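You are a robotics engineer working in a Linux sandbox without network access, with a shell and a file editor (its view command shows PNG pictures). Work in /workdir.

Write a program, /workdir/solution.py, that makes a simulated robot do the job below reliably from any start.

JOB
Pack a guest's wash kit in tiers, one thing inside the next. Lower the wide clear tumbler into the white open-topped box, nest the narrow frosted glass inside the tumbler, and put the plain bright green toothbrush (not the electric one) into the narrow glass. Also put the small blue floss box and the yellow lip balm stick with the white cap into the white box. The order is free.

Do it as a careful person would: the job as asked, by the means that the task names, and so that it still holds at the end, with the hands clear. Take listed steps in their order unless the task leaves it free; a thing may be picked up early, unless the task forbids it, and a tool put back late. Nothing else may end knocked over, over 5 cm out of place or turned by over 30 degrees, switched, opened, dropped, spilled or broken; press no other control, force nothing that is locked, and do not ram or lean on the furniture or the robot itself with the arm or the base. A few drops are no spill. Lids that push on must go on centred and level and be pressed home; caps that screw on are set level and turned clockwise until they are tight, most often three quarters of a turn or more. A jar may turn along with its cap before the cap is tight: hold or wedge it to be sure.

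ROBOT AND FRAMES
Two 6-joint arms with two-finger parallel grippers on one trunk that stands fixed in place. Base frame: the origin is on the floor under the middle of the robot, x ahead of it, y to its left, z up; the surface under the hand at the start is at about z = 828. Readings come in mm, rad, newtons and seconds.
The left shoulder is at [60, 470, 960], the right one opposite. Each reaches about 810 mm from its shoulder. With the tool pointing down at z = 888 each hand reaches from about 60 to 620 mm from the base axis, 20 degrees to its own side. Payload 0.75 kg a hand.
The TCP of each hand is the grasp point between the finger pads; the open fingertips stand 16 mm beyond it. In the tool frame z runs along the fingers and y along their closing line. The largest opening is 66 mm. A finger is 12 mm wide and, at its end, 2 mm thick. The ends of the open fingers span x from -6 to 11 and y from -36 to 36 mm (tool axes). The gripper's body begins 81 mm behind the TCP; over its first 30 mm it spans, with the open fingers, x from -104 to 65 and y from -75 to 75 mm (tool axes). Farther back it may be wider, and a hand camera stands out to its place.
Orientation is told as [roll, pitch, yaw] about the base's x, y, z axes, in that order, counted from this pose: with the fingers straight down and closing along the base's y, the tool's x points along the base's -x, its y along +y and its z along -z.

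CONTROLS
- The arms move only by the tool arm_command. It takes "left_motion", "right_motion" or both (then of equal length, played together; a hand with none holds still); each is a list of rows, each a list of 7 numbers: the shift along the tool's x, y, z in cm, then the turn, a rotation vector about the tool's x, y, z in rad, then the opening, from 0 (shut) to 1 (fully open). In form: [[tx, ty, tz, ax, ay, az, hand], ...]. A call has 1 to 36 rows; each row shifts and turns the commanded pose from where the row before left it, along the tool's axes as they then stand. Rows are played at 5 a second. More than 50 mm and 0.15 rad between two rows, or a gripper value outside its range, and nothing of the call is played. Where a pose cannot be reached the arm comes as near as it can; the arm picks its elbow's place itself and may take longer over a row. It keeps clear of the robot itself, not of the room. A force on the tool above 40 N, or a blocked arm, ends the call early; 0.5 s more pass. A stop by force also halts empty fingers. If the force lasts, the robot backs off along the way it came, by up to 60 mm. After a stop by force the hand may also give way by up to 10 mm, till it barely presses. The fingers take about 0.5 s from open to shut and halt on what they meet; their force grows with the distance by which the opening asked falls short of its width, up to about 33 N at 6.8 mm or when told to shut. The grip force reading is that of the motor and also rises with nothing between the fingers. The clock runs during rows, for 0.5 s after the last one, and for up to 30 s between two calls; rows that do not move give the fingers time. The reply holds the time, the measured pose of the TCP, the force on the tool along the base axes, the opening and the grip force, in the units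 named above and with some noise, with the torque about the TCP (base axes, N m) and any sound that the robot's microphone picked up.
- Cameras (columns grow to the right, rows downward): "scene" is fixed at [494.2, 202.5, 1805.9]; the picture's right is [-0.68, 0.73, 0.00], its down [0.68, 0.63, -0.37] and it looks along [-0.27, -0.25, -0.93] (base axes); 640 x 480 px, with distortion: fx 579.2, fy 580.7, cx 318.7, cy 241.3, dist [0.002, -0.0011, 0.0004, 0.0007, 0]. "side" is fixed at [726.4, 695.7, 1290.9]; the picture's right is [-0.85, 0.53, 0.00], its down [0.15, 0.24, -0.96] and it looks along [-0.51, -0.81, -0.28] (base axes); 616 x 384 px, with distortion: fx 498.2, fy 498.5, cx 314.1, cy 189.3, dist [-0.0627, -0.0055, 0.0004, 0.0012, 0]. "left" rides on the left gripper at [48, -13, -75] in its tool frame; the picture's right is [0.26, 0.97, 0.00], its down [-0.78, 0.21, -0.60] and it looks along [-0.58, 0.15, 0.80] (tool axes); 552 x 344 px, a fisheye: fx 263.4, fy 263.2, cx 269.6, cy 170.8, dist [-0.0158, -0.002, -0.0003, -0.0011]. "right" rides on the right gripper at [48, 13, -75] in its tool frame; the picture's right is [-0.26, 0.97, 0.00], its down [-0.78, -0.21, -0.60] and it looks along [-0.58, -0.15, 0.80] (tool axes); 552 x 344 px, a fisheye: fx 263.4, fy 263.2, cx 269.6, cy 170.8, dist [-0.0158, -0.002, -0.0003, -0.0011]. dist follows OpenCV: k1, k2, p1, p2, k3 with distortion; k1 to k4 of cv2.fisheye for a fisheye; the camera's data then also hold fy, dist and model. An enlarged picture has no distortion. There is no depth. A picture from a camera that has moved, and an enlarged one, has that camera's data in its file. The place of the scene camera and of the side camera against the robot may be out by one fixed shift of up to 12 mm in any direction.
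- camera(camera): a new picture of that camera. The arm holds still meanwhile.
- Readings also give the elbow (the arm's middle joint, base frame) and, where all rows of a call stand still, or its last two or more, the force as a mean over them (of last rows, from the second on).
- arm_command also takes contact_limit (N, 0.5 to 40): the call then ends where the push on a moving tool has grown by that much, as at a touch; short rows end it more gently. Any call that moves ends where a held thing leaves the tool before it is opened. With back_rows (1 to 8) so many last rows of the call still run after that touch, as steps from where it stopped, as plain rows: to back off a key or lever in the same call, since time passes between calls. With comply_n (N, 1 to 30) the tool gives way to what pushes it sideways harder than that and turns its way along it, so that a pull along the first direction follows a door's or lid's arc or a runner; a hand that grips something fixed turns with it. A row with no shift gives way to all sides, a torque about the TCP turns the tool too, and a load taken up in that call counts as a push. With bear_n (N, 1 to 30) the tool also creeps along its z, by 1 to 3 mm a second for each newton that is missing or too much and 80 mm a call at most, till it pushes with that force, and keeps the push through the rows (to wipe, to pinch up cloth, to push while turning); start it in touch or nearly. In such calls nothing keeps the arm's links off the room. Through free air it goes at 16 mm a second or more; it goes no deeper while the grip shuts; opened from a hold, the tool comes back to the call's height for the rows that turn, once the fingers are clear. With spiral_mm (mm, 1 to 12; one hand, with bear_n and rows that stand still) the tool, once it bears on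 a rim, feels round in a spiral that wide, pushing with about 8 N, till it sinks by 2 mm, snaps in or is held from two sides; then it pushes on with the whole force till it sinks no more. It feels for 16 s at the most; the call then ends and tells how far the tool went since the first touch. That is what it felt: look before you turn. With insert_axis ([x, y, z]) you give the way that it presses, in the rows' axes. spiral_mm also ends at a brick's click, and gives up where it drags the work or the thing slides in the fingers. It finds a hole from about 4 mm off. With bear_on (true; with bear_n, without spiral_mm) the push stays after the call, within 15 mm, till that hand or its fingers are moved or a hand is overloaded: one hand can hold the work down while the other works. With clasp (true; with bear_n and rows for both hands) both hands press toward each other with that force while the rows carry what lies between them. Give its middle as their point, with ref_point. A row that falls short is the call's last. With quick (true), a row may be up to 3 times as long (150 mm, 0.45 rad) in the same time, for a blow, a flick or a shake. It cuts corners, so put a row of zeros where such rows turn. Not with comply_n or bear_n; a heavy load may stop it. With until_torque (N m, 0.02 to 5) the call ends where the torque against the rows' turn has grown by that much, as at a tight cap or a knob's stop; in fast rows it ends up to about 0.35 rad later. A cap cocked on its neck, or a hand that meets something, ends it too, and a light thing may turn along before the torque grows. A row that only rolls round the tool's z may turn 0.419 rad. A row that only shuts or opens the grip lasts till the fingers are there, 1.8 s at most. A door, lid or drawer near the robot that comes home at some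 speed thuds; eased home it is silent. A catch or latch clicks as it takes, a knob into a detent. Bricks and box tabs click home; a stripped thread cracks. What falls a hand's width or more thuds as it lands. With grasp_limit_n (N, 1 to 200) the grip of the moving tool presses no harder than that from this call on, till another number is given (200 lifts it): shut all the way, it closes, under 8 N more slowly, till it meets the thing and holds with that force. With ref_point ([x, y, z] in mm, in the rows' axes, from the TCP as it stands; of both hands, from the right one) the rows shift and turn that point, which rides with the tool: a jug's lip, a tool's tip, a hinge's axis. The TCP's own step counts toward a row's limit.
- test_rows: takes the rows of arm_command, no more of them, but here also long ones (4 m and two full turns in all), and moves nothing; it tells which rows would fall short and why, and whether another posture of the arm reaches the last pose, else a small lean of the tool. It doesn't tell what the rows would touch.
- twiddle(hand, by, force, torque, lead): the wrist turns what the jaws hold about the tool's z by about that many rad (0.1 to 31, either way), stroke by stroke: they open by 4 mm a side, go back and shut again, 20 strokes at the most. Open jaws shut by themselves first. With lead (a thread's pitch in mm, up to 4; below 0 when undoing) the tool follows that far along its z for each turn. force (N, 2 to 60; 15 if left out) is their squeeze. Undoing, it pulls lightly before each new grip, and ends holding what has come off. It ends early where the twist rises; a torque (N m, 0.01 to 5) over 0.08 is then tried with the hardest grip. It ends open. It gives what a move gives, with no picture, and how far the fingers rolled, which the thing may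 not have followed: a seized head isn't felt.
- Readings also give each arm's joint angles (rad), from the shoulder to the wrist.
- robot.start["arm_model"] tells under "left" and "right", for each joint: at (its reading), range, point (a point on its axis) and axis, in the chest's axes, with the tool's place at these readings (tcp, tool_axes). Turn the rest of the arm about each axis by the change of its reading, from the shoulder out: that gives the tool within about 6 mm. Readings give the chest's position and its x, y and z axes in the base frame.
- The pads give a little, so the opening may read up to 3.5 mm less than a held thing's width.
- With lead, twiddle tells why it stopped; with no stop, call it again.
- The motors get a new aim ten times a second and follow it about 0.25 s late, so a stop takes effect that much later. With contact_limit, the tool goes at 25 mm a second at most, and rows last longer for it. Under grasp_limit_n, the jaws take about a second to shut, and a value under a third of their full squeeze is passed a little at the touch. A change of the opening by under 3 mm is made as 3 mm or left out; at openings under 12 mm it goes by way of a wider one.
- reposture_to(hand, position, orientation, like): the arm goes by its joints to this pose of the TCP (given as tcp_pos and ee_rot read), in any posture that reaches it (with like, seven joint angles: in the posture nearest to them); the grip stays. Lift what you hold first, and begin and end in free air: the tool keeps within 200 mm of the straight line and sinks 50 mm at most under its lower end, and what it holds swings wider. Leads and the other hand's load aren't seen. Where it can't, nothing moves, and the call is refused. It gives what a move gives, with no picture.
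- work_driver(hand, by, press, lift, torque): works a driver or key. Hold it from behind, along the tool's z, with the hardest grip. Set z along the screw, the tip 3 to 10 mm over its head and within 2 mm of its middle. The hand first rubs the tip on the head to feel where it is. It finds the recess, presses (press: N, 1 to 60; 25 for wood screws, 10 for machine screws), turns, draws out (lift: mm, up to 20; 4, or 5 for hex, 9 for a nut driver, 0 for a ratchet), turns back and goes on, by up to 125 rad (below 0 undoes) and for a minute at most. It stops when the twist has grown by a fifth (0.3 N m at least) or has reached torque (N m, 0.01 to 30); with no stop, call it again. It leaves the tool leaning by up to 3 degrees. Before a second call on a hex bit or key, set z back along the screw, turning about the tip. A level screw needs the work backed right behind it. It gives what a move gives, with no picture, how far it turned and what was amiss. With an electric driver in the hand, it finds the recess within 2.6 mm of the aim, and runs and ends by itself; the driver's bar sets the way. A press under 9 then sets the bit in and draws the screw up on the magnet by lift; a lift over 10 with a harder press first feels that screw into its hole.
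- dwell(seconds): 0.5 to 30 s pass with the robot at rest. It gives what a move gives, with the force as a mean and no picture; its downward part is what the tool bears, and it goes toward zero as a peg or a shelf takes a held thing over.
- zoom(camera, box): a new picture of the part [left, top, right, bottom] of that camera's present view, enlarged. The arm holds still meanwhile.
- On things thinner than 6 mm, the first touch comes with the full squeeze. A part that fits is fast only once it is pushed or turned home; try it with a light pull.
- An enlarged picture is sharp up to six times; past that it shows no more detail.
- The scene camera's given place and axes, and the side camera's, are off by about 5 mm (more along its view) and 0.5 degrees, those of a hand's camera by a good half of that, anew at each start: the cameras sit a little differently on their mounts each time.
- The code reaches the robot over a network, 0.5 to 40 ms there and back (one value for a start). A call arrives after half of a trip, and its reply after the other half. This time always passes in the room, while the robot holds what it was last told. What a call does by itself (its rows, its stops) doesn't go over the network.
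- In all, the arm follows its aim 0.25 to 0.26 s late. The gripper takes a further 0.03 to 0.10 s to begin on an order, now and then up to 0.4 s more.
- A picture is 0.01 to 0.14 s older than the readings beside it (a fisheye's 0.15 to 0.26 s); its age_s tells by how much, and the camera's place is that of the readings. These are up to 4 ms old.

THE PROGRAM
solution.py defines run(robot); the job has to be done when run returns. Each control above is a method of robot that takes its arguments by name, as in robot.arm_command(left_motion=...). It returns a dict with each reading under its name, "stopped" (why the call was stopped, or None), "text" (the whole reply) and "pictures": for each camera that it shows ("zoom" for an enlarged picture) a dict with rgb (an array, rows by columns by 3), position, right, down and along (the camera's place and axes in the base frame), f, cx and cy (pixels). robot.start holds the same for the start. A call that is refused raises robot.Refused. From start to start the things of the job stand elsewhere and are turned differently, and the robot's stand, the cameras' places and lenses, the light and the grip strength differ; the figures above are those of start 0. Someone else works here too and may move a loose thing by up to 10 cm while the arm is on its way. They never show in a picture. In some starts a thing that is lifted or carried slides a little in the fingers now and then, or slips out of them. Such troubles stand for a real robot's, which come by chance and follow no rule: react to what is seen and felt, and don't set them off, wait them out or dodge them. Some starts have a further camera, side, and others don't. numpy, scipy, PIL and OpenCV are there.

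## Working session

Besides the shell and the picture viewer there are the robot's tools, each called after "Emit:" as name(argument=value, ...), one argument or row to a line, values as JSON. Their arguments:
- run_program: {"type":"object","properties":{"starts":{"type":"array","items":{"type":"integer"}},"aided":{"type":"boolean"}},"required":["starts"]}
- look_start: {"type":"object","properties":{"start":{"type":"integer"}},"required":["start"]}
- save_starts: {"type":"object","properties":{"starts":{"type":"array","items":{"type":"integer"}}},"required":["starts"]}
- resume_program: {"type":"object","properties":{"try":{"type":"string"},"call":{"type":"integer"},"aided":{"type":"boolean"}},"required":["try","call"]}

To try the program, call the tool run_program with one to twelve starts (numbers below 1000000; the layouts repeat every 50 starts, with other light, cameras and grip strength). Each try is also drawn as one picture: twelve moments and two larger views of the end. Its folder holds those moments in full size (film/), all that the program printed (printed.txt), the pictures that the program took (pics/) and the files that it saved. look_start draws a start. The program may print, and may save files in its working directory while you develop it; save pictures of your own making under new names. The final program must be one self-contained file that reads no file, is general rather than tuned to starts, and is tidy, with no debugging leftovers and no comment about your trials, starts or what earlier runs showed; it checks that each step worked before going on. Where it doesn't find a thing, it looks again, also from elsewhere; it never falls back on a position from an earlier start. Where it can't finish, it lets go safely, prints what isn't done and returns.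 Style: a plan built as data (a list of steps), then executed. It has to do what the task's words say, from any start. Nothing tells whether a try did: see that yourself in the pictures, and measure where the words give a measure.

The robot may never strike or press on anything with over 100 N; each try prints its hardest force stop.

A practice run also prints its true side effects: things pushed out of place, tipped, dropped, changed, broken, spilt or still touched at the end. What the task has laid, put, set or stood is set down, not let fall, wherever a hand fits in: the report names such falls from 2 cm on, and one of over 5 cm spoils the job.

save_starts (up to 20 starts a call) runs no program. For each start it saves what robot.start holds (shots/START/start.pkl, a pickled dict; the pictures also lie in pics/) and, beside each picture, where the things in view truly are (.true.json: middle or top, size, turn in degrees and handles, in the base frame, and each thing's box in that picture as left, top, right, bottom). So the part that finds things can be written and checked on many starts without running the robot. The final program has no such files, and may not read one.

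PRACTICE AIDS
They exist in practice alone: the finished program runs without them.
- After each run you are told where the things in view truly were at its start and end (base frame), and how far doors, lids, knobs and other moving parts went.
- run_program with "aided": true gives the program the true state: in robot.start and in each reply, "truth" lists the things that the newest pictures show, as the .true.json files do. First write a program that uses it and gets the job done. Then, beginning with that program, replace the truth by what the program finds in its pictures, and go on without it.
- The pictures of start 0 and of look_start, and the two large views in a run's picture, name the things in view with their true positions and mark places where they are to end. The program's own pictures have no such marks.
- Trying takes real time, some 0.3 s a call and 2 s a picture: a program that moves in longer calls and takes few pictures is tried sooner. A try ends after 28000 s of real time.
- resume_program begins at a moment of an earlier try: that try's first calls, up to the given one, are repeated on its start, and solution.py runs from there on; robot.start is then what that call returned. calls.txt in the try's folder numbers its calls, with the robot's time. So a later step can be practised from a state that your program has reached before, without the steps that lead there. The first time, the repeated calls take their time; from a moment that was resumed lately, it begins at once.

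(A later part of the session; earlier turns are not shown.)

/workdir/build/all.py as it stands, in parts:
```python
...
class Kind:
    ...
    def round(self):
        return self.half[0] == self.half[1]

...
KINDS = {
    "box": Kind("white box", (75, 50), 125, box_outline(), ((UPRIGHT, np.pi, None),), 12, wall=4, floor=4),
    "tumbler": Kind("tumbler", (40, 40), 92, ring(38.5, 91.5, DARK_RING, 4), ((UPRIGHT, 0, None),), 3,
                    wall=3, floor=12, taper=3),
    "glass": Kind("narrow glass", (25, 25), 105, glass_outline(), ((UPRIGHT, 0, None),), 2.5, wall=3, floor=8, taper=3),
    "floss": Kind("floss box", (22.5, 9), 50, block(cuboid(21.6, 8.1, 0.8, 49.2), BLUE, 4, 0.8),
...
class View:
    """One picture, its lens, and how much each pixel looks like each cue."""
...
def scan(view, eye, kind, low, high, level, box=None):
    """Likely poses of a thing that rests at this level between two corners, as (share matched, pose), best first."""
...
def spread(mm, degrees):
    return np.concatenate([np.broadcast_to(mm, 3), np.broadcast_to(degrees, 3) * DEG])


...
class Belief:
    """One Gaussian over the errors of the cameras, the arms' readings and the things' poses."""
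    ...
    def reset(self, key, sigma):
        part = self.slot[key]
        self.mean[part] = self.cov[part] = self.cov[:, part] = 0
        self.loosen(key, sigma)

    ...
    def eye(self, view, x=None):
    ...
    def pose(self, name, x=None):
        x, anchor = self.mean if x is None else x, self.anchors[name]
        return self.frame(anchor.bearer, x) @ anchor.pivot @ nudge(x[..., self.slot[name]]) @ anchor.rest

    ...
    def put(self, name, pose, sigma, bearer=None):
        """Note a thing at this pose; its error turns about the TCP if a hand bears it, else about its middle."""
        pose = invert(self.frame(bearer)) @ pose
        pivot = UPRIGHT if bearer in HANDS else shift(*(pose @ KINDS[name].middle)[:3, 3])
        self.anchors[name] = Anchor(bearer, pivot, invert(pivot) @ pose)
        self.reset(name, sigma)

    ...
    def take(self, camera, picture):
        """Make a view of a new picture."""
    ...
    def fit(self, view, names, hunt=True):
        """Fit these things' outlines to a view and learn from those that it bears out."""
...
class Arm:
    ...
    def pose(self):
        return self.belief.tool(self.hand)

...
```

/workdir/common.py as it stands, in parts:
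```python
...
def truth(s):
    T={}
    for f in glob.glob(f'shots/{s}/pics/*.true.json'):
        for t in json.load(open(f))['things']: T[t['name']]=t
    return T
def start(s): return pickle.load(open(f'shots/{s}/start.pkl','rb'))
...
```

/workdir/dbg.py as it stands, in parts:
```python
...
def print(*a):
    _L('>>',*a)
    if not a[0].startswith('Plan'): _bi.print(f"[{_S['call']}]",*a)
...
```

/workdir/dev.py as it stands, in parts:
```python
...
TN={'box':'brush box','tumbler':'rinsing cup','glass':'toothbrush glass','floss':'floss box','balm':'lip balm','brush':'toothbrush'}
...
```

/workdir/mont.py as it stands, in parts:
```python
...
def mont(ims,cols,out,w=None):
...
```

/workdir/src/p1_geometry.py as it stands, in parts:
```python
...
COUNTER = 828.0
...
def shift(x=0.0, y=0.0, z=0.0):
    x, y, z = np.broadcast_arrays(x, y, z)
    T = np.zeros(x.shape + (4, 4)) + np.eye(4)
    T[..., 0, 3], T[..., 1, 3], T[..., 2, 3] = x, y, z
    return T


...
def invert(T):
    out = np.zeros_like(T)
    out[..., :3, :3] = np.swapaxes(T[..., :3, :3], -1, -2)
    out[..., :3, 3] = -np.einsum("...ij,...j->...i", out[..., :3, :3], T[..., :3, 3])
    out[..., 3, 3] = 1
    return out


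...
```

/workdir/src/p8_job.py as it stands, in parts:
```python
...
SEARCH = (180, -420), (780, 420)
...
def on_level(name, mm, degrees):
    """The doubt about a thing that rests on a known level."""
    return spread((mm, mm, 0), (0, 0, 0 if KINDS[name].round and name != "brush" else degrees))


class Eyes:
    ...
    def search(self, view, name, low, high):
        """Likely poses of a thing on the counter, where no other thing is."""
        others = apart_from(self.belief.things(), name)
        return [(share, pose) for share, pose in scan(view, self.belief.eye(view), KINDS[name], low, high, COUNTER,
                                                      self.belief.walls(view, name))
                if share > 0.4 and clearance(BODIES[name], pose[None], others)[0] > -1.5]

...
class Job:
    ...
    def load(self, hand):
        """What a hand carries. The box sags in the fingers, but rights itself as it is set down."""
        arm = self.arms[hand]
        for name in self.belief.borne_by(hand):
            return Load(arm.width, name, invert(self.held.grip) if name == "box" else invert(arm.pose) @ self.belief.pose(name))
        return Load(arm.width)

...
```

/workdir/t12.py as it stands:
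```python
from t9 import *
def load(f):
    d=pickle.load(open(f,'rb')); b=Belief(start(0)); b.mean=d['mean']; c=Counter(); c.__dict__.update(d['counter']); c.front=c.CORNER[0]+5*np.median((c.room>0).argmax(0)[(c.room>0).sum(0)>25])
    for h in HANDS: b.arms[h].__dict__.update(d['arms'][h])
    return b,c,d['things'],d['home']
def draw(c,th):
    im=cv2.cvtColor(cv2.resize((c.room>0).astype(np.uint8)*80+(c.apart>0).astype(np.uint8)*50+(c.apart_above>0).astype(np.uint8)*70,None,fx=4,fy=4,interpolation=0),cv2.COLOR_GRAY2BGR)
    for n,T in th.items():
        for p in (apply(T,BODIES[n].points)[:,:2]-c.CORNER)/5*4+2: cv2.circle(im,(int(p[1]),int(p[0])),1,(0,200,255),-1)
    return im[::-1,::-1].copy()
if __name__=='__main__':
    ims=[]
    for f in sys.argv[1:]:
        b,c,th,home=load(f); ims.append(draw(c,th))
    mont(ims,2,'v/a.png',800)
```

```bash
cd /workdir && for s in 19 21 22 15 16; do echo "== $s"; grep -B4 "is not where" runs/014_start$s/log.txt | cut -c1-170; done
```

```text
== 19
[144 222s]   fit s box:0.9/0.46? jump 0.0 
[144 222s]   fit s box:0.9/0.48? jump 0.0 
[147 225s]   fit s gla:1.0/0.33! jump 0.0 
[147 225s]   fit s gla:1.0/0.21! jump 0.0 
[147 225s] >> Trouble: the narrow glass is not where it was
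--
[165 238s]   fit s bal:0.9/0.14! jump 0.0 
[165 238s]   fit s bal:0.9/0.15! jump 0.0 
[166 238s]   fit s bru:0.8/0.47? jump 0.0 
[166 238s]   fit s bru:0.8/0.52? jump 0.0 
[166 238s] >> Trouble: the lip balm is not where it was
--
[207 310s]   fit r tum:1.0/1.00 flo:1.0/0.80 jump 0.5 
[209 312s]   fit r tum:0.8/0.00! flo:0.6/0.94 jump 0.4 
[210 312s]   fit s tum:0.9/0.02! jump 0.0 
[210 312s]   fit s tum:0.9/0.04! jump 0.0 
[210 312s] >> Trouble: the tumbler is not where it was
== 21
[187 319s]   fingers 44 -> 43.9
[189 321s]   fit l box:0.3/0.48? flo:1.0/0.97 bal:1.0/0.45? bru:0.5/0.00! jump 2.5 
[190 321s]   fit s bru:0.6/0.00! jump 0.0 
[190 321s]   fit s bru:0.6/0.00! jump 0.0 
[190 321s] >> Trouble: the toothbrush is not where it was
--
[213 390s] PLACE put the floss box into the white box
[216 395s]   fit s box:1.0/0.30! jump 0.0 
[216 395s]   fit s box:1.0/0.30! jump 0.0 
[217 395s]   fit s bru:0.6/0.84 jump 0.2 
[217 395s] >> Trouble: the white box is not where it was
--
[278 524s]   fit s box:0.9/0.35! jump 0.0 
[279 524s]   fit s bal:0.3/0.64? jump 0.0 
[279 524s]   fit s bal:0.3/0.69? jump 0.0 
[280 524s]   fit s bru:0.5/0.97 jump 0.1 
[280 524s] >> Trouble: the white box is not where it was
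== 22
[268 396s] PLACE move the narrow glass to where it is easier to take
[270 403s]   fit r box:0.3/0.67 gla:1.0/0.70 jump 1.3  held [408.3 -42.7 918.8] tilt 3.8 true [409.0, -47.0, 919.0] 5
[273 406s]   fit s bru:0.9/0.24! jump 0.0 
[273 406s]   fit s bru:0.9/0.24! jump 0.0 
[273 406s] >> Trouble: the toothbrush is not where it was
--
[283 425s]   fit r box:0.6/0.90 tum:1.0/0.53? gla:1.0/0.53? jump 0.5  held [400.3  20.7 986.7] tilt 0.4 true [401.0, 15.0, 986.0] 2
[284 425s]   fit s gla:0.6/0.56 jump 0.5  held [399.8  20.6 986.7] tilt 0.3 true [401.0, 15.0, 986.0] 2
[287 427s]   fit s bru:0.9/0.25! jump 0.0 
[287 427s]   fit s bru:0.9/0.24! jump 0.0 
[287 427s] >> Trouble: the toothbrush is not where it was
--
[423 621s]   fit s box:0.7/0.53? jump 0.0 
[423 621s]   fit s box:0.7/0.53? jump 0.0 
[423 621s]   fit r box:0.5/0.33! jump 0.0 
[423 621s]   fit r box:0.5/0.34! jump 0.0 
[423 621s] >> Trouble: the white box is not where it was
== 15
[51 111s]   fit s box:0.9/0.91 jump 9.0  held [442.6 147.  912. ] tilt 0.6 true [444.0, 149.0, 911.0] 0
[54 114s]   fit s tum:0.6/0.84 jump 0.1 
[55 114s]   fit s flo:0.5/0.12! jump 0.0 
[55 114s]   fit s flo:0.6/0.15! jump 0.0 
[55 114s] >> Trouble: the floss box is not where it was
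--
[282 416s] PLACE move the narrow glass to where it is easier to take
[285 424s]   fit r box:0.4/0.72 gla:1.0/0.81 jump 0.9  held [409.5 -41.6 938.6] tilt 6.3 true [409.0, -39.0, 938.0] 7
[288 428s]   fit s bru:0.4/0.35! jump 0.0 
[288 428s]   fit s bru:0.5/0.34! jump 0.0 
[288 428s] >> Trouble: the toothbrush is not where it was
== 16
[366 532s]   fit r box:0.5/0.48? bru:0.7/1.00 jump 0.9 
[368 534s]   fit r box:0.5/0.40? bru:0.8/0.00! jump 0.0 
[369 534s]   fit s bru:0.9/0.00! jump 0.0 
[369 534s]   fit s bru:0.9/0.00! jump 0.0 
[369 534s] >> Trouble: the toothbrush is not where it was
```

```bash
cd /workdir && cat mont.py; python3 - <<'E'
import cv2,numpy as np
fs=['19/147','19/165','21/216','21/278','22/273','22/423','15/055','15/288','22/287']
ims=[]
for f in fs:
    s,c=f.split('/'); im=cv2.imread(f'/workdir/runs/014_start{s}/f{c}.jpg'); im=cv2.resize(im,(520,390)); cv2.putText(im,f,(5,20),0,.7,(255,255,0),2); ims.append(im)
cv2.imwrite('/workdir/v/a.png',np.vstack([np.hstack(ims[i:i+3]) for i in (0,3,6)]))
E
```

```text
import sys,cv2,numpy as np
def mont(ims,cols,out,w=None):
    if w: ims=[cv2.resize(i,(w,int(i.shape[0]*w/i.shape[1])),interpolation=cv2.INTER_AREA if w<i.shape[1] else cv2.INTER_CUBIC) for i in ims]
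    H=max(i.shape[0] for i in ims);W=max(i.shape[1] for i in ims)
    rows=(len(ims)+cols-1)//cols
    m=np.zeros((H*rows,W*cols,3),np.uint8)
    for k,i in enumerate(ims):
        if i.ndim==2: i=cv2.cvtColor(i,cv2.COLOR_GRAY2BGR)
        m[k//cols*H:k//cols*H+i.shape[0],k%cols*W:k%cols*W+i.shape[1]]=i
    cv2.imwrite(out,m)
if __name__=='__main__':
    out,cols,w=sys.argv[1],int(sys.argv[2]),int(sys.argv[3])
    ims=[]
    for f in sys.argv[4:]:
        i=cv2.imread(f); cv2.putText(i,f.split('/')[-1][:-4],(5,18),0,0.6,(0,255,255),2); ims.append(i)
    mont(ims,cols,out,w or None)
```

View /workdir/v/a.png

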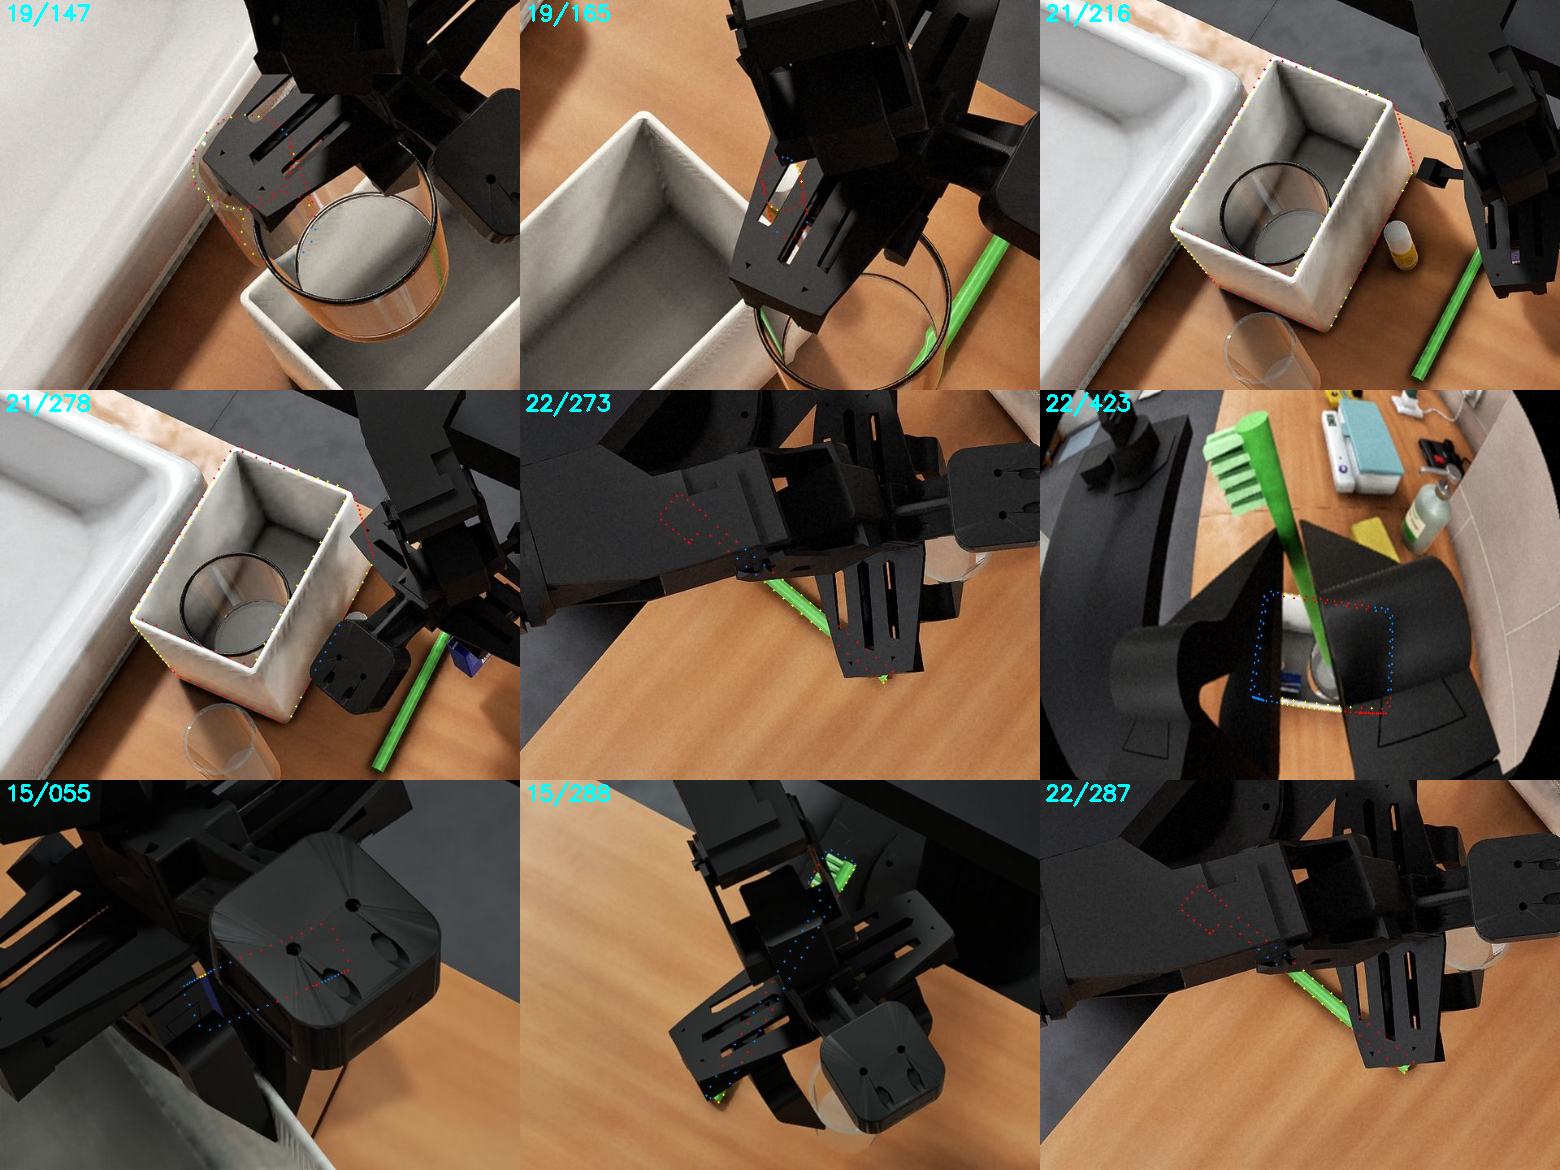

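```bash
cd /workdir && grep -n "box:\|Plan\|PICK\|LETGO" runs/014_start21/log.txt | awk -F'[][ ]' '$2>=30 && $2<=300' | grep "fit s\|Plan\|PICK\|LETGO" | cut -c1-200 | head -70
```

```text
20:[33 92s]   fit s box:1.0/0.67 jump 0.3 
22:[36 94s]   fit s box:0.8/0.64 jump 0.2 
25:[39 95s]   fit s box:0.8/0.62 jump 0.2 
30:[46 102s]   fit s box:0.8/0.69 jump 0.7  held [372.   21.7 898.7] tilt 1.5 true [376.0, 21.0, 898.0] 1
34:[51 112s]   fit s box:0.8/0.43? jump 0.0  held [ 380.2 -240.5  979.6] tilt 0.8 true [385.0, -242.0, 978.0] 0
35:[51 112s]   fit s box:0.8/0.59 jump 6.5  held [ 380.5 -242.2  973.5] tilt 0.7 true [385.0, -242.0, 978.0] 0
39:[55 115s]   fit s box:0.8/0.37? jump 0.0  held [ 379.8 -236.8  911.3] tilt 0.1 true [384.0, -238.0, 910.0] 0
40:[55 115s]   fit s box:0.8/0.57 jump 6.5  held [ 379.6 -238.   905. ] tilt 0.6 true [384.0, -238.0, 910.0] 0
44:[60 122s] LETGO box [ 383.7 -237.3  829.1]
47:[64 125s]   fit s box:0.9/0.48? jump 0.0 
48:[64 125s]   fit s box:0.9/0.48? jump 0.0 
49:[64 125s] PICK tumbler left lean 20 cost 1.7 from [355.5 231.  828. ] to [400.   0. 828.]
50:[67 131s]   fit s box:1.0/0.50? jump 0.0 
51:[67 131s]   fit s box:1.0/0.50? jump 0.0 
63:[88 178s]   fit s box:1.0/0.39? jump 0.0 
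64:[88 178s]   fit s box:1.0/0.39? jump 0.0 
71:[98 189s] LETGO tumbler [400.9  -0.6 828.9]
74:[101 192s] PICK tumbler right lean 20 cost 4.2 from [401.4  -2.3 828. ] to [ 408.8 -236.   832. ]
75:[105 201s]   fit s box:1.0/0.50? jump 0.0 
76:[105 201s]   fit s box:1.0/0.50? jump 0.0 
89:[123 232s]   fit s box:0.9/0.36? jump 0.0 
90:[123 232s]   fit s box:0.9/0.48? jump 0.0 
93:[126 236s]   fit s box:0.9/0.44? jump 0.0 
94:[126 236s]   fit s box:0.9/0.44? jump 0.0 
96:[128 236s]   fit s box:0.9/0.41? jump 0.0 
97:[128 236s]   fit s box:0.9/0.41? jump 0.0 
102:[131 239s]   fit s box:0.9/0.43? jump 0.0 
103:[131 239s]   fit s box:0.9/0.44? jump 0.0 
111:[145 259s] LETGO tumbler [ 410.7 -234.1  832.3]
114:[148 263s] PICK floss left lean 20 cost 1.7 from [407.3 122.2 828. ] to [320. -20. 828.]
115:[151 270s]   fit s box:1.0/0.48? jump 0.0 
116:[151 270s]   fit s box:1.0/0.48? jump 0.0 
129:[173 303s]   fit s box:1.0/0.39? jump 0.0 
130:[173 303s]   fit s box:1.0/0.40? jump 0.0 
137:[186 318s] LETGO floss [322.9 -21.8 830.1]
143:[195 336s]   fit s box:1.0/0.49? jump 0.0 
144:[195 336s]   fit s box:1.0/0.49? jump 0.0 
146:[196 336s] >> Plan: put the floss box into the white box; put the lip balm into the white box; put the narrow glass into the tumbler; put the white box back; put the toothbrush into the narrow gla
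147:[196 336s] PICK floss right lean 0 cost 6.7 from [324.1 -20.3 828. ] to [ 338.3 -219.3  841. ]
148:[198 336s]   fit s box:1.0/0.48? jump 0.0 
149:[198 336s]   fit s box:1.0/0.49? jump 0.0 
160:[216 395s]   fit s box:1.0/0.30! jump 0.0 
161:[216 395s]   fit s box:1.0/0.30! jump 0.0 
175:[241 423s] LETGO floss [324.  -18.9 827.9]
185:[260 472s] >> Plan: put the floss box into the white box; put the lip balm into the white box; put the narrow glass into the tumbler; put the white box back; put the toothbrush into the narrow gla
186:[260 472s] PICK floss right lean 0 cost 6.8 from [323.1 -18.6 828. ] to [ 338.6 -219.3  841. ]
187:[262 472s]   fit s box:1.0/0.48? jump 0.0 
188:[262 472s]   fit s box:1.0/0.47? jump 0.0 
199:[278 524s]   fit s box:0.9/0.35! jump 0.0 
200:[278 524s]   fit s box:0.9/0.35! jump 0.0 
```

```bash
cd /workdir && ls runs/014_start21/pics | sed -n 1,200p | tr '\n' ' ' | cut -c1-900; python3 mont.py v/a.png 2 800 runs/014_start21/f064.jpg runs/014_start21/f088.jpg runs/014_start21/f195.jpg runs/014_start21/f033.jpg
```

```text
000_left.json 000_left.png 000_right.json 000_right.png 000_scene.json 000_scene.png 000_side.json 000_side.png 004_scene.json 004_scene.png 005_zoom.json 005_zoom.png 006_zoom.json 006_zoom.png 007_zoom.json 007_zoom.png 008_zoom.json 008_zoom.png 009_zoom.json 009_zoom.png 010_zoom.json 010_zoom.png 012_zoom.json 012_zoom.png 014_left.json 014_left.png 017_left.json 017_left.png 020_left.json 020_left.png 023_left.json 023_left.png 027_right.json 027_right.png 030_right.json 030_right.png 033_right.json 033_right.png 036_right.json 036_right.png 038_scene.json 038_scene.png 042_right.json 042_right.png 043_zoom.json 043_zoom.png 045_right.json 045_right.png 046_zoom.json 046_zoom.png 048_right.json 048_right.png 049_zoom.json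 049_zoom.png 057_right.json 057_right.png 058_zoom.json 058_zoom.png 059_zoom.json 059_zoom.png 063_right.json 063_right.png 064_zoom.json 064_zoom.png 066_scene.
```

View /workdir/v/a.png

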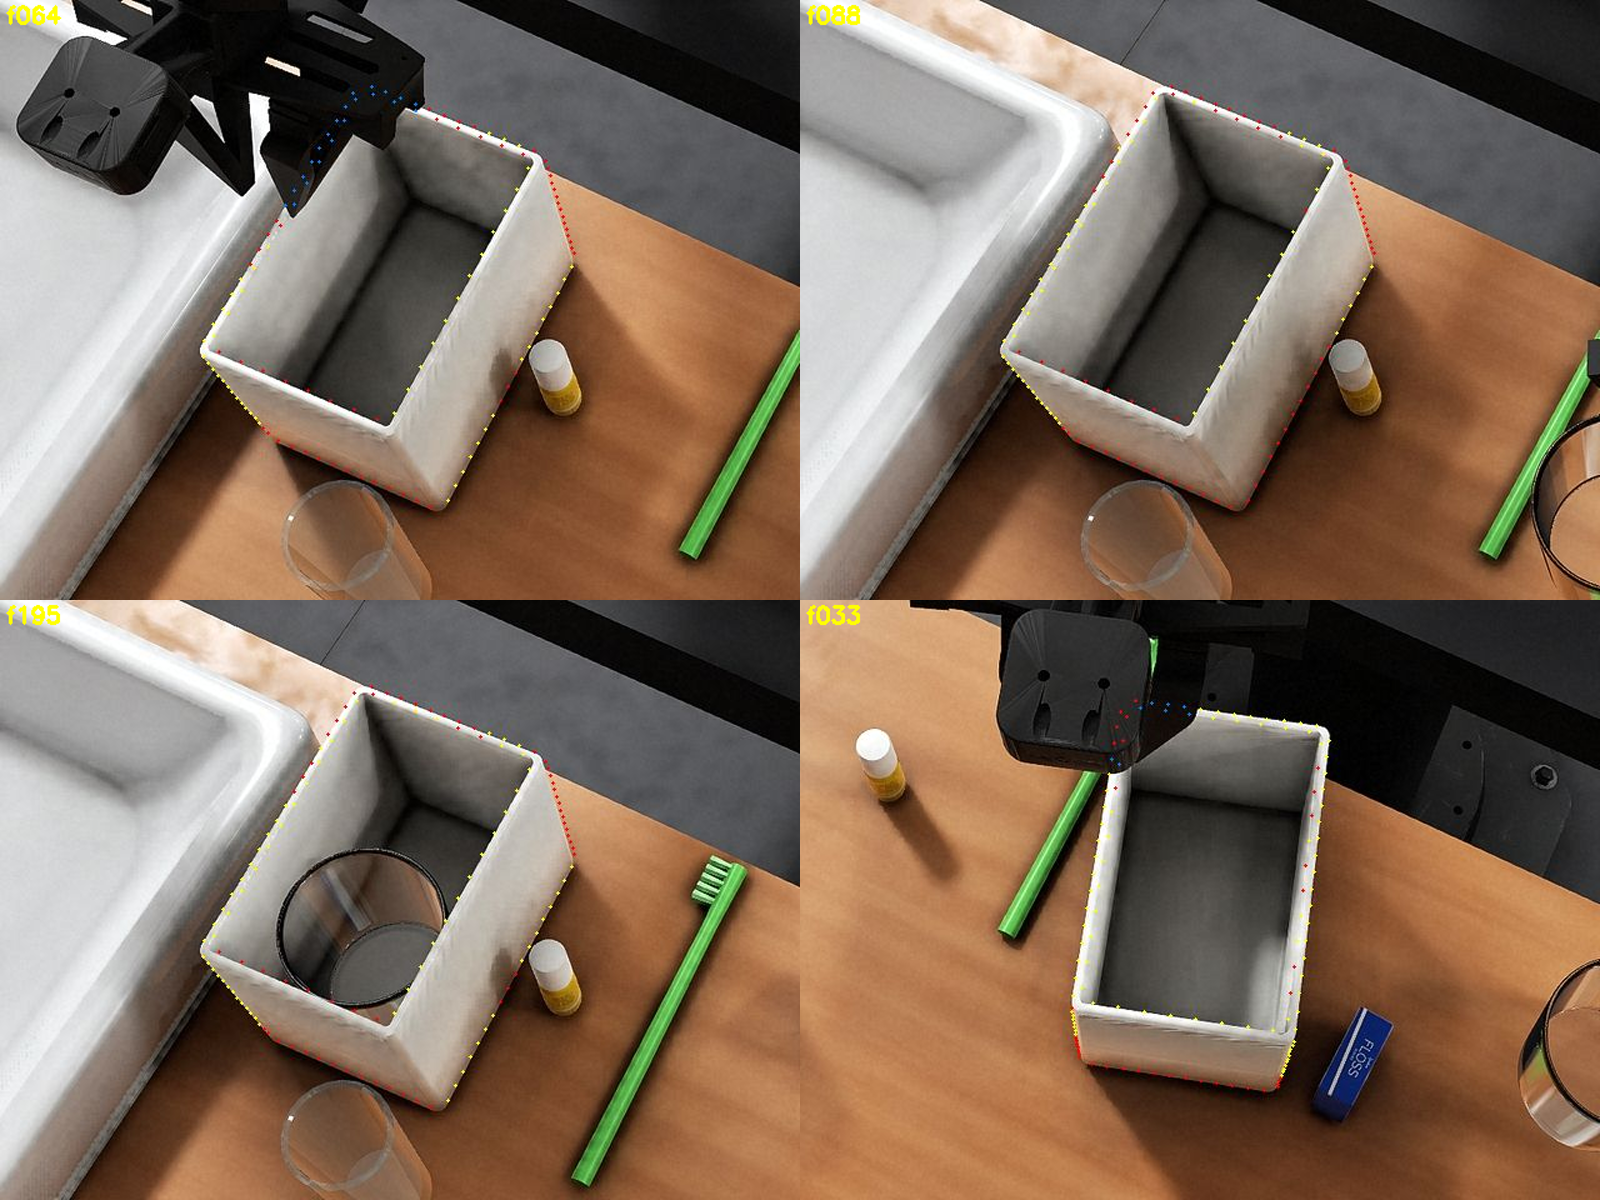

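```bash
cd /workdir && sed -n 1,30p t9.py; cat common.py | head -40; cat runs/014_start21/pics/064_zoom.json | head -c 700; ls shots | tr '\n' ' '
```

```text
from dev import *
from common import *
def setup(s):
    st=start(s); T=truth(s); b=Belief(st); c=Counter()
    if any(TN[n] not in T for n in KINDS): return None
    th={n:true_pose(T,n) for n in KINDS}
    edge=th['brush'][0,3]-152; P=c.cells[0]
    bare=(P[...,0]>edge)&(P[...,0]<edge+470)&(P[...,1]>min(th['balm'][1,3]-170,th['glass'][1,3]-40))&(P[...,1]<480)
    for n,t in T.items():
        if n not in TN.values() and 'cap' not in n and 'size' in t and 'foot_top_z' in t and t['foot_top_z'][0]>820:
            q=apply(invert(flat([*t['centre'][:2],t['yaw']*DEG])),P); bare&=~((abs(q[...,0])<t['size'][0]/2+4)&(abs(q[...,1])<t['size'][1]/2+4))
    bare&=~((P[...,0]>edge+290)&(P[...,1]>th['brush'][1,3]+210))
    c.bare=bare.astype(np.uint8); o=c.bare.copy(); o[P[:,0,0]<edge+20]=1
    c.front=edge; c.room,c.apart=(c.CELL*(cv2.distanceTransform(m,cv2.DIST_L2,5)-.5) for m in (c.bare,o))
    o[(P[...,0]<edge+335)&(P[...,1]>th['brush'][1,3]+100)&(P[...,1]<th['brush'][1,3]+400)]=1; c.apart_above=c.depth(o)
    return b,c,th
def describe(P,plan,th):
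    out=[]
    for st in plan:
        m=P.move(st,th); pl=place_of(m.target)
        out.append(f"{st.name[:3]}{'' if st.holder else '@%d,%d'%tuple(pl[:2])}{',%d'%(pl[2]/DEG) if st.name=='box' else ''} {m.hand[0]}{np.arccos(-m.grip[2,2])/DEG:.0f}:{m.cost:.0f}"); th=after(m,th)
    return ' | '.join(out)
if __name__=='__main__':
  for s in map(int,sys.argv[1:]):
    x=setup(s)
    if not x: print(s,'missing'); continue
    b,c,th=x; P=Planner(b,c,1); t0=time.time()
    try: plan=P.plan(th,th["box"],["tumbler","floss","balm","glass","brush"]); print(s,f"{time.time()-t0:.0f}s",plan and describe(P,plan,th),flush=True)
    except Trouble as e: print(s,f'{time.time()-t0:.0f}s',e,flush=True)
import json,glob,pickle,sys,os
import numpy as np
NAMES=['rinsing cup','brush box','toothbrush glass','toothbrush','floss box','lip balm','lip balm cap']
def truth(s):
    T={}
    for f in glob.glob(f'shots/{s}/pics/*.true.json'):
        for t in json.load(open(f))['things']: T[t['name']]=t
    return T
def start(s): return pickle.load(open(f'shots/{s}/start.pkl','rb'))
def starts(): return sorted(int(x) for x in os.listdir('shots'))
{"position": [614.1, 112.8, 1783.6], "right": [-0.4412, 0.8974, 0.0], "down": [0.8098, 0.3981, -0.4309], "along": [-0.3867, -0.1901, -0.9024], "f": 1434.1, "cx": 663.8, "cy": 212.9, "age_s": 0.042}0 1 10 11 12 13 14 15 16 17 18 19 2 20 21 22 23 24 25 26 27 28 29 3 30 31 32 33 34 35 36 37 38 39 4 5 6 7 8 9 
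```

```bash
cd /workdir && cat dev.py; cat > t23.py <<'E'
from dev import *
from common import *
import random
random.seed(1)
def pic(f):
    d=json.load(open(f[:-4]+'.json')); d['rgb']=cv2.imread(f)[...,::-1]; return d
def recue(v,w):
    b=v.rgb[...,2]; v.cues=v.cues.copy(); v.cues[:v.height]=v.white0+w*np.log(b+15)
out=[]
for run in sorted(glob.glob('runs/014_*')):
    fs=[f for f in sorted(glob.glob(run+'/pics/*_zoom.png')) if json.load(open(f[:-4]+'.json'))['f']<1700]
    for f in random.sample(fs,min(6,len(fs))):
        p=pic(f); b=Belief(start(0)); v=b.take('scene',p); v.white0=v.cues[:v.height].copy(); E=v.read
        ray=E[:3,:3]@[(v.width/2-p['cx'])/p['f'],(v.height/2-p['cy'])/p['f'],1]; mid=(E[:3,3]+ray*(890-E[2,3])/ray[2])[:2]
        res=[]
        for w in (0,0.5,0.85,1.3):
            recue(v,w); F=scan(v,E,KINDS['box'],mid-24,mid+24,COUNTER)
            if not F: res.append((0,0,0,np.zeros(3))); continue
            b=Belief(start(0)); b.take('scene',p); b.put('box',F[0][1],on_level('box',5,5)); S=b.fit(v,['box'])['box']
            res.append((F[0][0],S.support,S.clear,(invert(b.eye(v))@b.pose('box')@KINDS['box'].middle)[:3,3]))
        if max(r[1] for r in res)>0.45:
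            out.append([[r[0],r[1]] for r in res])
            if min(r[1] for r in res)<0.6: print(f[9:],' '.join(f"{r[0]:.2f}/{r[1]:.2f}" for r in res),np.round(res[2][3]-res[0][3],1))
out=np.array(out); print(len(out)); print(np.round(np.percentile(out,[10,25,50],axis=0).transpose(2,0,1),2))
E
python3 t23.py
```

```text
import glob,pickle,time,sys,os,json
_src=''.join(open(f).read() for f in sorted(glob.glob('/workdir/src/p*.py')))
exec(compile(_src,'/workdir/build/all.py','exec'))
os.makedirs('/workdir/build',exist_ok=True); open('/workdir/build/all.py','w').write(_src)
from mont import mont
np.set_printoptions(linewidth=200,suppress=True,precision=2)
TN={'box':'brush box','tumbler':'rinsing cup','glass':'toothbrush glass','floss':'floss box','balm':'lip balm','brush':'toothbrush'}
def true_pose(T,n):
    t=T[TN[n]]; c=t['centre']
    if n=='brush': return shift(c[0],c[1]+4.5,828)@spin(Z,np.pi)@KINDS[n].rests[0][0]
    return shift(c[0],c[1],828)@spin(Z,t['yaw']*DEG)
def sketch(b,v,names,k=2,fingers=False):
    im=cv2.resize(np.ascontiguousarray(v.lens['rgb'][...,::-1]),None,fx=k,fy=k,interpolation=cv2.INTER_CUBIC)
    for n,T in zip(names,b.relative(v,names,b.mean)):
        t=v.trace(finger_outline(b.opening[v.camera]) if n=='fingers' else KINDS[n].outline,T[None],b.walls(v,n)); o,f=v.edges(t,2)
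        for p,c,ff,oo in zip(t.pixel,t.clear,f,o):
            if abs(p).max()<5000: cv2.circle(im,tuple(int(a) for a in np.round((p+.5)*k-.5)),1,(0,255,255) if ff and abs(oo)<1.2 else (0,0,255) if c else (255,128,0),-1)
    return im
def fmt(S): return ' '.join(f"{n[:3]}:{s.clear:.1f}/{s.support:.2f}{'' if s.seen else '!' if s.missing else '?'}" for n,s in S.items())
start20/pics/202_zoom.png 0.61/0.59 0.76/0.82 0.82/0.82 0.84/0.82 [0.1 0.2 0. ]
start20/pics/282_zoom.png 0.55/0.58 0.75/0.81 0.80/0.81 0.83/0.86 [ 0.2  0.4 -0.4]
start21/pics/154_zoom.png 0.49/0.57 0.71/0.86 0.79/0.86 0.82/0.86 [ 0.1 -0.  -0.7]
start22/pics/250_zoom.png 0.41/0.59 0.44/0.60 0.45/0.65 0.46/0.65 [-0.2  0.1 -1. ]
start22/pics/454_zoom.png 0.49/0.52 0.43/0.54 0.45/0.54 0.47/0.57 [ 1.2  1.  -0.1]
start23/pics/367_zoom.png 0.53/0.56 0.66/0.79 0.70/0.79 0.73/0.79 [0.1 0.2 1.3]
56
[[[0.5  0.6  0.6  0.61]
  [0.57 0.68 0.72 0.73]
  [0.66 0.77 0.81 0.82]]

 [[0.61 0.69 0.71 0.71]
  [0.7  0.82 0.84 0.84]
  [0.78 0.92 0.92 0.92]]]
```

```bash
cd /workdir && cat > t24.py <<'E'
from dev import *
from common import *
import random
random.seed(1); rng=np.random.default_rng(0)
def pic(f):
    d=json.load(open(f[:-4]+'.json')); d['rgb']=cv2.imread(f)[...,::-1]; return d
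def recue(v,w):
    b=v.rgb[...,2]; v.cues=v.cues.copy(); v.cues[:v.height]=v.white0+w*np.log(b+15)
if sys.argv[1]=='a':
  out=[]
  for run in sorted(glob.glob('runs/014_*')):
    fs=[f for f in sorted(glob.glob(run+'/pics/*_zoom.png')) if json.load(open(f[:-4]+'.json'))['f']<1700]
    for f in random.sample(fs,min(3,len(fs))):
        p=pic(f); b=Belief(start(0)); v=b.take('scene',p); v.white0=v.cues[:v.height].copy(); E=v.read
        ray=E[:3,:3]@[(v.width/2-p['cx'])/p['f'],(v.height/2-p['cy'])/p['f'],1]; mid=(E[:3,3]+ray*(890-E[2,3])/ray[2])[:2]
        F=scan(v,E,KINDS['box'],mid-24,mid+24,COUNTER)
        if not F or F[0][0]<0.5: continue
        for d in (25,50,90):
            a=rng.uniform(0,6.3); r=[]
            for w in (0,0.7):
                recue(v,w); b=Belief(start(0)); b.reset('scene',spread(.3,.02)); b.take('scene',p); b.put('box',shift(d*np.cos(a),d*np.sin(a))@F[0][1],on_level('box',1,1)); r.append(b.fit(v,['box'])['box'].support)
            out.append(r)
  out=np.array(out); print(len(out),np.percentile(out,[50,75,90,100],axis=0).T,(out>0.35).sum(0))
else:
  for n in ('box','balm'):
    R=[]
    for run in sorted(glob.glob('runs/01[34]_*')):
        f=sorted(glob.glob(run+'/pics/*_scene.png'))[1]; s=int(run.split('start')[1]); T=truth(s)
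        if TN[n] not in T: continue
        v=View('scene',pic(f)); v.white0=v.cues[:v.height].copy(); r=[]
        for w in (0,0.7):
            recue(v,w); F=scan(v,v.read,KINDS[n],*SEARCH,COUNTER); c=np.array(T[TN[n]]['centre'][:2])
            ok=[np.linalg.norm((P@KINDS[n].middle)[:2,3]-c)<25 for _,P in F]
            r+=[max([x for (x,_),o in zip(F,ok) if o]+[0]),max([x for (x,_),o in zip(F,ok) if not o]+[0])]
        R.append(r)
    R=np.array(R); print(n,len(R)); print(R.T)
E
python3 t24.py a & python3 t24.py b; wait
```

```text
78 [[0.02 0.08 0.22 0.4 ]
 [0.05 0.12 0.26 0.4 ]] [3 5]
box 22
[[0.99 0.98 0.98 0.9  0.99 0.99 0.96 0.97 0.95 0.97 0.99 0.98 0.98 0.99 0.97 0.9  0.99 0.78 0.97 0.98 0.99 0.97]
 [0.52 0.53 0.53 0.4  0.48 0.44 0.47 0.44 0.47 0.4  0.47 0.51 0.48 0.49 0.51 0.4  0.51 0.5  0.44 0.47 0.47 0.44]
 [0.99 0.99 0.98 0.97 0.99 0.99 0.96 0.97 0.96 0.98 0.99 0.99 0.98 0.99 0.99 0.97 0.99 0.96 0.97 0.99 0.99 0.97]
 [0.55 0.57 0.59 0.46 0.52 0.55 0.45 0.47 0.52 0.45 0.5  0.51 0.51 0.55 0.53 0.46 0.55 0.55 0.5  0.52 0.52 0.47]]
balm 22
[[0.78 0.74 0.67 0.72 0.69 0.74 0.73 0.67 0.67 0.87 0.66 0.85 0.78 0.76 0.76 0.72 0.72 0.78 0.69 0.75 0.69 0.67]
 [0.7  0.76 0.75 0.46 0.77 0.77 0.66 0.65 0.63 0.52 0.78 0.79 0.79 0.69 0.67 0.46 0.7  0.55 0.75 0.69 0.78 0.65]
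 [0.78 0.74 0.67 0.78 0.7  0.75 0.74 0.67 0.67 0.87 0.67 0.87 0.79 0.77 0.77 0.78 0.73 0.78 0.69 0.76 0.7  0.67]
 [0.77 0.83 0.85 0.57 0.85 0.87 0.83 0.8  0.78 0.57 0.84 0.71 0.86 0.8  0.86 0.57 0.84 0.64 0.8  0.85 0.85 0.81]]
```

```bash
cd /workdir && python3 - <<'E'
import glob,re
for d in sorted(glob.glob('runs/01[34]_*'),key=lambda d:int(d.split('start')[-1])):
    cur=None; out=[]
    for l in open(d+'/log.txt'):
        m=re.search(r'PICK (\w+) (\w+).*from \[(.*?)\] to \[(.*?)\]',l)
        if m:
            cur=m[1]
            if cur=='box': out.append([m[2][0],[round(float(x)) for x in m[3].split()[:2]],[round(float(x)) for x in m[4].split()[:2]],0])
        m=re.search(r'held \[(.*?)\]',l)
        if m and cur=='box': out[-1][3]=max(out[-1][3],round(float(m[1].split()[2])-890))
    print(d[5:],*out)
E
```

```text
014_start2 ['r', [478, -58], [460, -300], 91] ['r', [463, -298], [476, -60], 80]
013_start2
014_start3 ['l', [500, 33], [420, 320], 87] ['l', [423, 318], [480, 57], 15]
013_start3 ['l', [500, 34], [420, 320], 0] ['l', [533, -31], [440, 320], 90]
013_start4 ['r', [521, -11], [460, -200], 18] ['r', [464, -199], [519, -12], 47]
013_start5 ['r', [553, 4], [480, -280], 93] ['r', [582, -277], [480, -300], 18] ['r', [482, -299], [542, -9], 37]
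014_start6 ['r', [616, -19], [440, 0], 15] ['l', [441, 4], [460, 300], 92] ['l', [464, 295], [596, 5], 14]
013_start6 ['r', [616, -19], [400, 0], 22] ['l', [402, 3], [460, 300], 0] ['l', [482, -22], [460, 320], 88]
013_start7 ['l', [619, 42], [400, 240], 0] ['r', [600, -23], [420, -200], 90] ['r', [423, -199], [590, -36], 4] ['r', [430, -190], [589, -36], 40]
013_start9 ['l', [542, 60], [460, 360], 92] ['l', [458, 361], [514, 74], 17]
013_start10 ['r', [570, -41], [520, -220], 88] ['r', [522, -219], [559, -54], 18]
013_start11 ['l', [590, 47], [460, 400], 88] ['l', [462, 402], [579, 59], 22]
014_start13 ['r', [560, -127], [440, -240], 22] ['r', [440, -238], [560, -124], 14]
014_start15 ['l', [562, 36], [420, 220], 27] ['l', [422, 221], [558, 37], 13]
014_start16 ['l', [536, -45], [400, 280], 95] ['l', [403, 281], [525, -32], 18]
014_start17 ['l', [492, -9], [420, 300], 87] ['l', [421, 301], [487, 7], 4] ['l', [430, 200], [489, -7], 17]
013_start18 ['l', [598, 52], [460, 280], 23] ['l', [463, 281], [582, 59], 13]
014_start19 ['r', [577, -24], [480, -240], 40] ['r', [484, -238], [561, -32], 67]
014_start20 ['r', [567, -72], [400, -200], 91] ['r', [398, -200], [564, -74], 17]
014_start21 ['r', [375, 23], [380, -240], 90] ['r', [384, -238], [360, 140], 79] ['l', [354, 143], [373, 26], 16]
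014_start22 ['l', [474, 29], [380, 200], 89] ['l', [381, 201], [472, 32], 9]
014_start23 ['r', [502, 13], [300, 80], 47] ['l', [300, 82], [491, 26], 68]
```

```bash
cd /workdir && grep -l "left the tool" runs/0{08,09,10,11,12,13,14}_*/log.txt 2>/dev/null | while read f; do echo "$f: $(awk '/PICK/{p=$4} /PLACE/{w=$0} /STOP.*left the tool/{match($0,/\[[0-9.]+, [-0-9.]+, [0-9.]+\]/); printf "%s %s | ", p, substr($0,RSTART,RLENGTH)}' $f)"; done; ls runs | sed 's/_.*//' | uniq -c | tr '\n' ' '; grep -rl "dropped" runs --include=*.txt | head
```

```text
runs/011_start3/log.txt: tumbler  | tumbler  | 
runs/012_start3/log.txt: tumbler [330.4, 221.6, 1007.5] | glass [461.1, -151.1, 966.8] | 
runs/012_start6/log.txt: glass [375.3, -21.1, 960.6] | 
runs/012_start8/log.txt: glass [486.4, -88.9, 961.3] | 
runs/013_start3/log.txt: floss [445.5, 243.5, 1034.0] | 
runs/013_start6/log.txt: glass [358.4, 16.4, 1077.6] | 
runs/013_start7/log.txt: box [462.9, -210.4, 990.0] | 
runs/014_start17/log.txt: tumbler [377.8, 134.5, 1010.1] | box [413.2, 213.0, 1104.7] | 
runs/014_start20/log.txt: tumbler [414.8, 185.5, 957.6] | tumbler [374.8, -18.0, 1051.6] | 
      1 003       1 004       2 005       1 006      12 007       1 008       2 009       2 010       4 011      12 012      10 013      12 014       1 015 
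```

```bash
cd /workdir && python3 - <<'E'
from t12 import *
ims=[]
for s in (2,3,6,15,16,17,19,20,21,22,23,13):
    f=sorted(glob.glob(f'runs/014_start{s}/plan*.pkl'))[0]; b,c,th,home=load(f); im=draw(c,th)[100:560,100:900].copy(); cv2.putText(im,str(s),(10,40),0,1.2,(0,255,0),2); ims.append(im)
mont(ims,3,'v/a.png',520)
E
```

```text
(no output)
```

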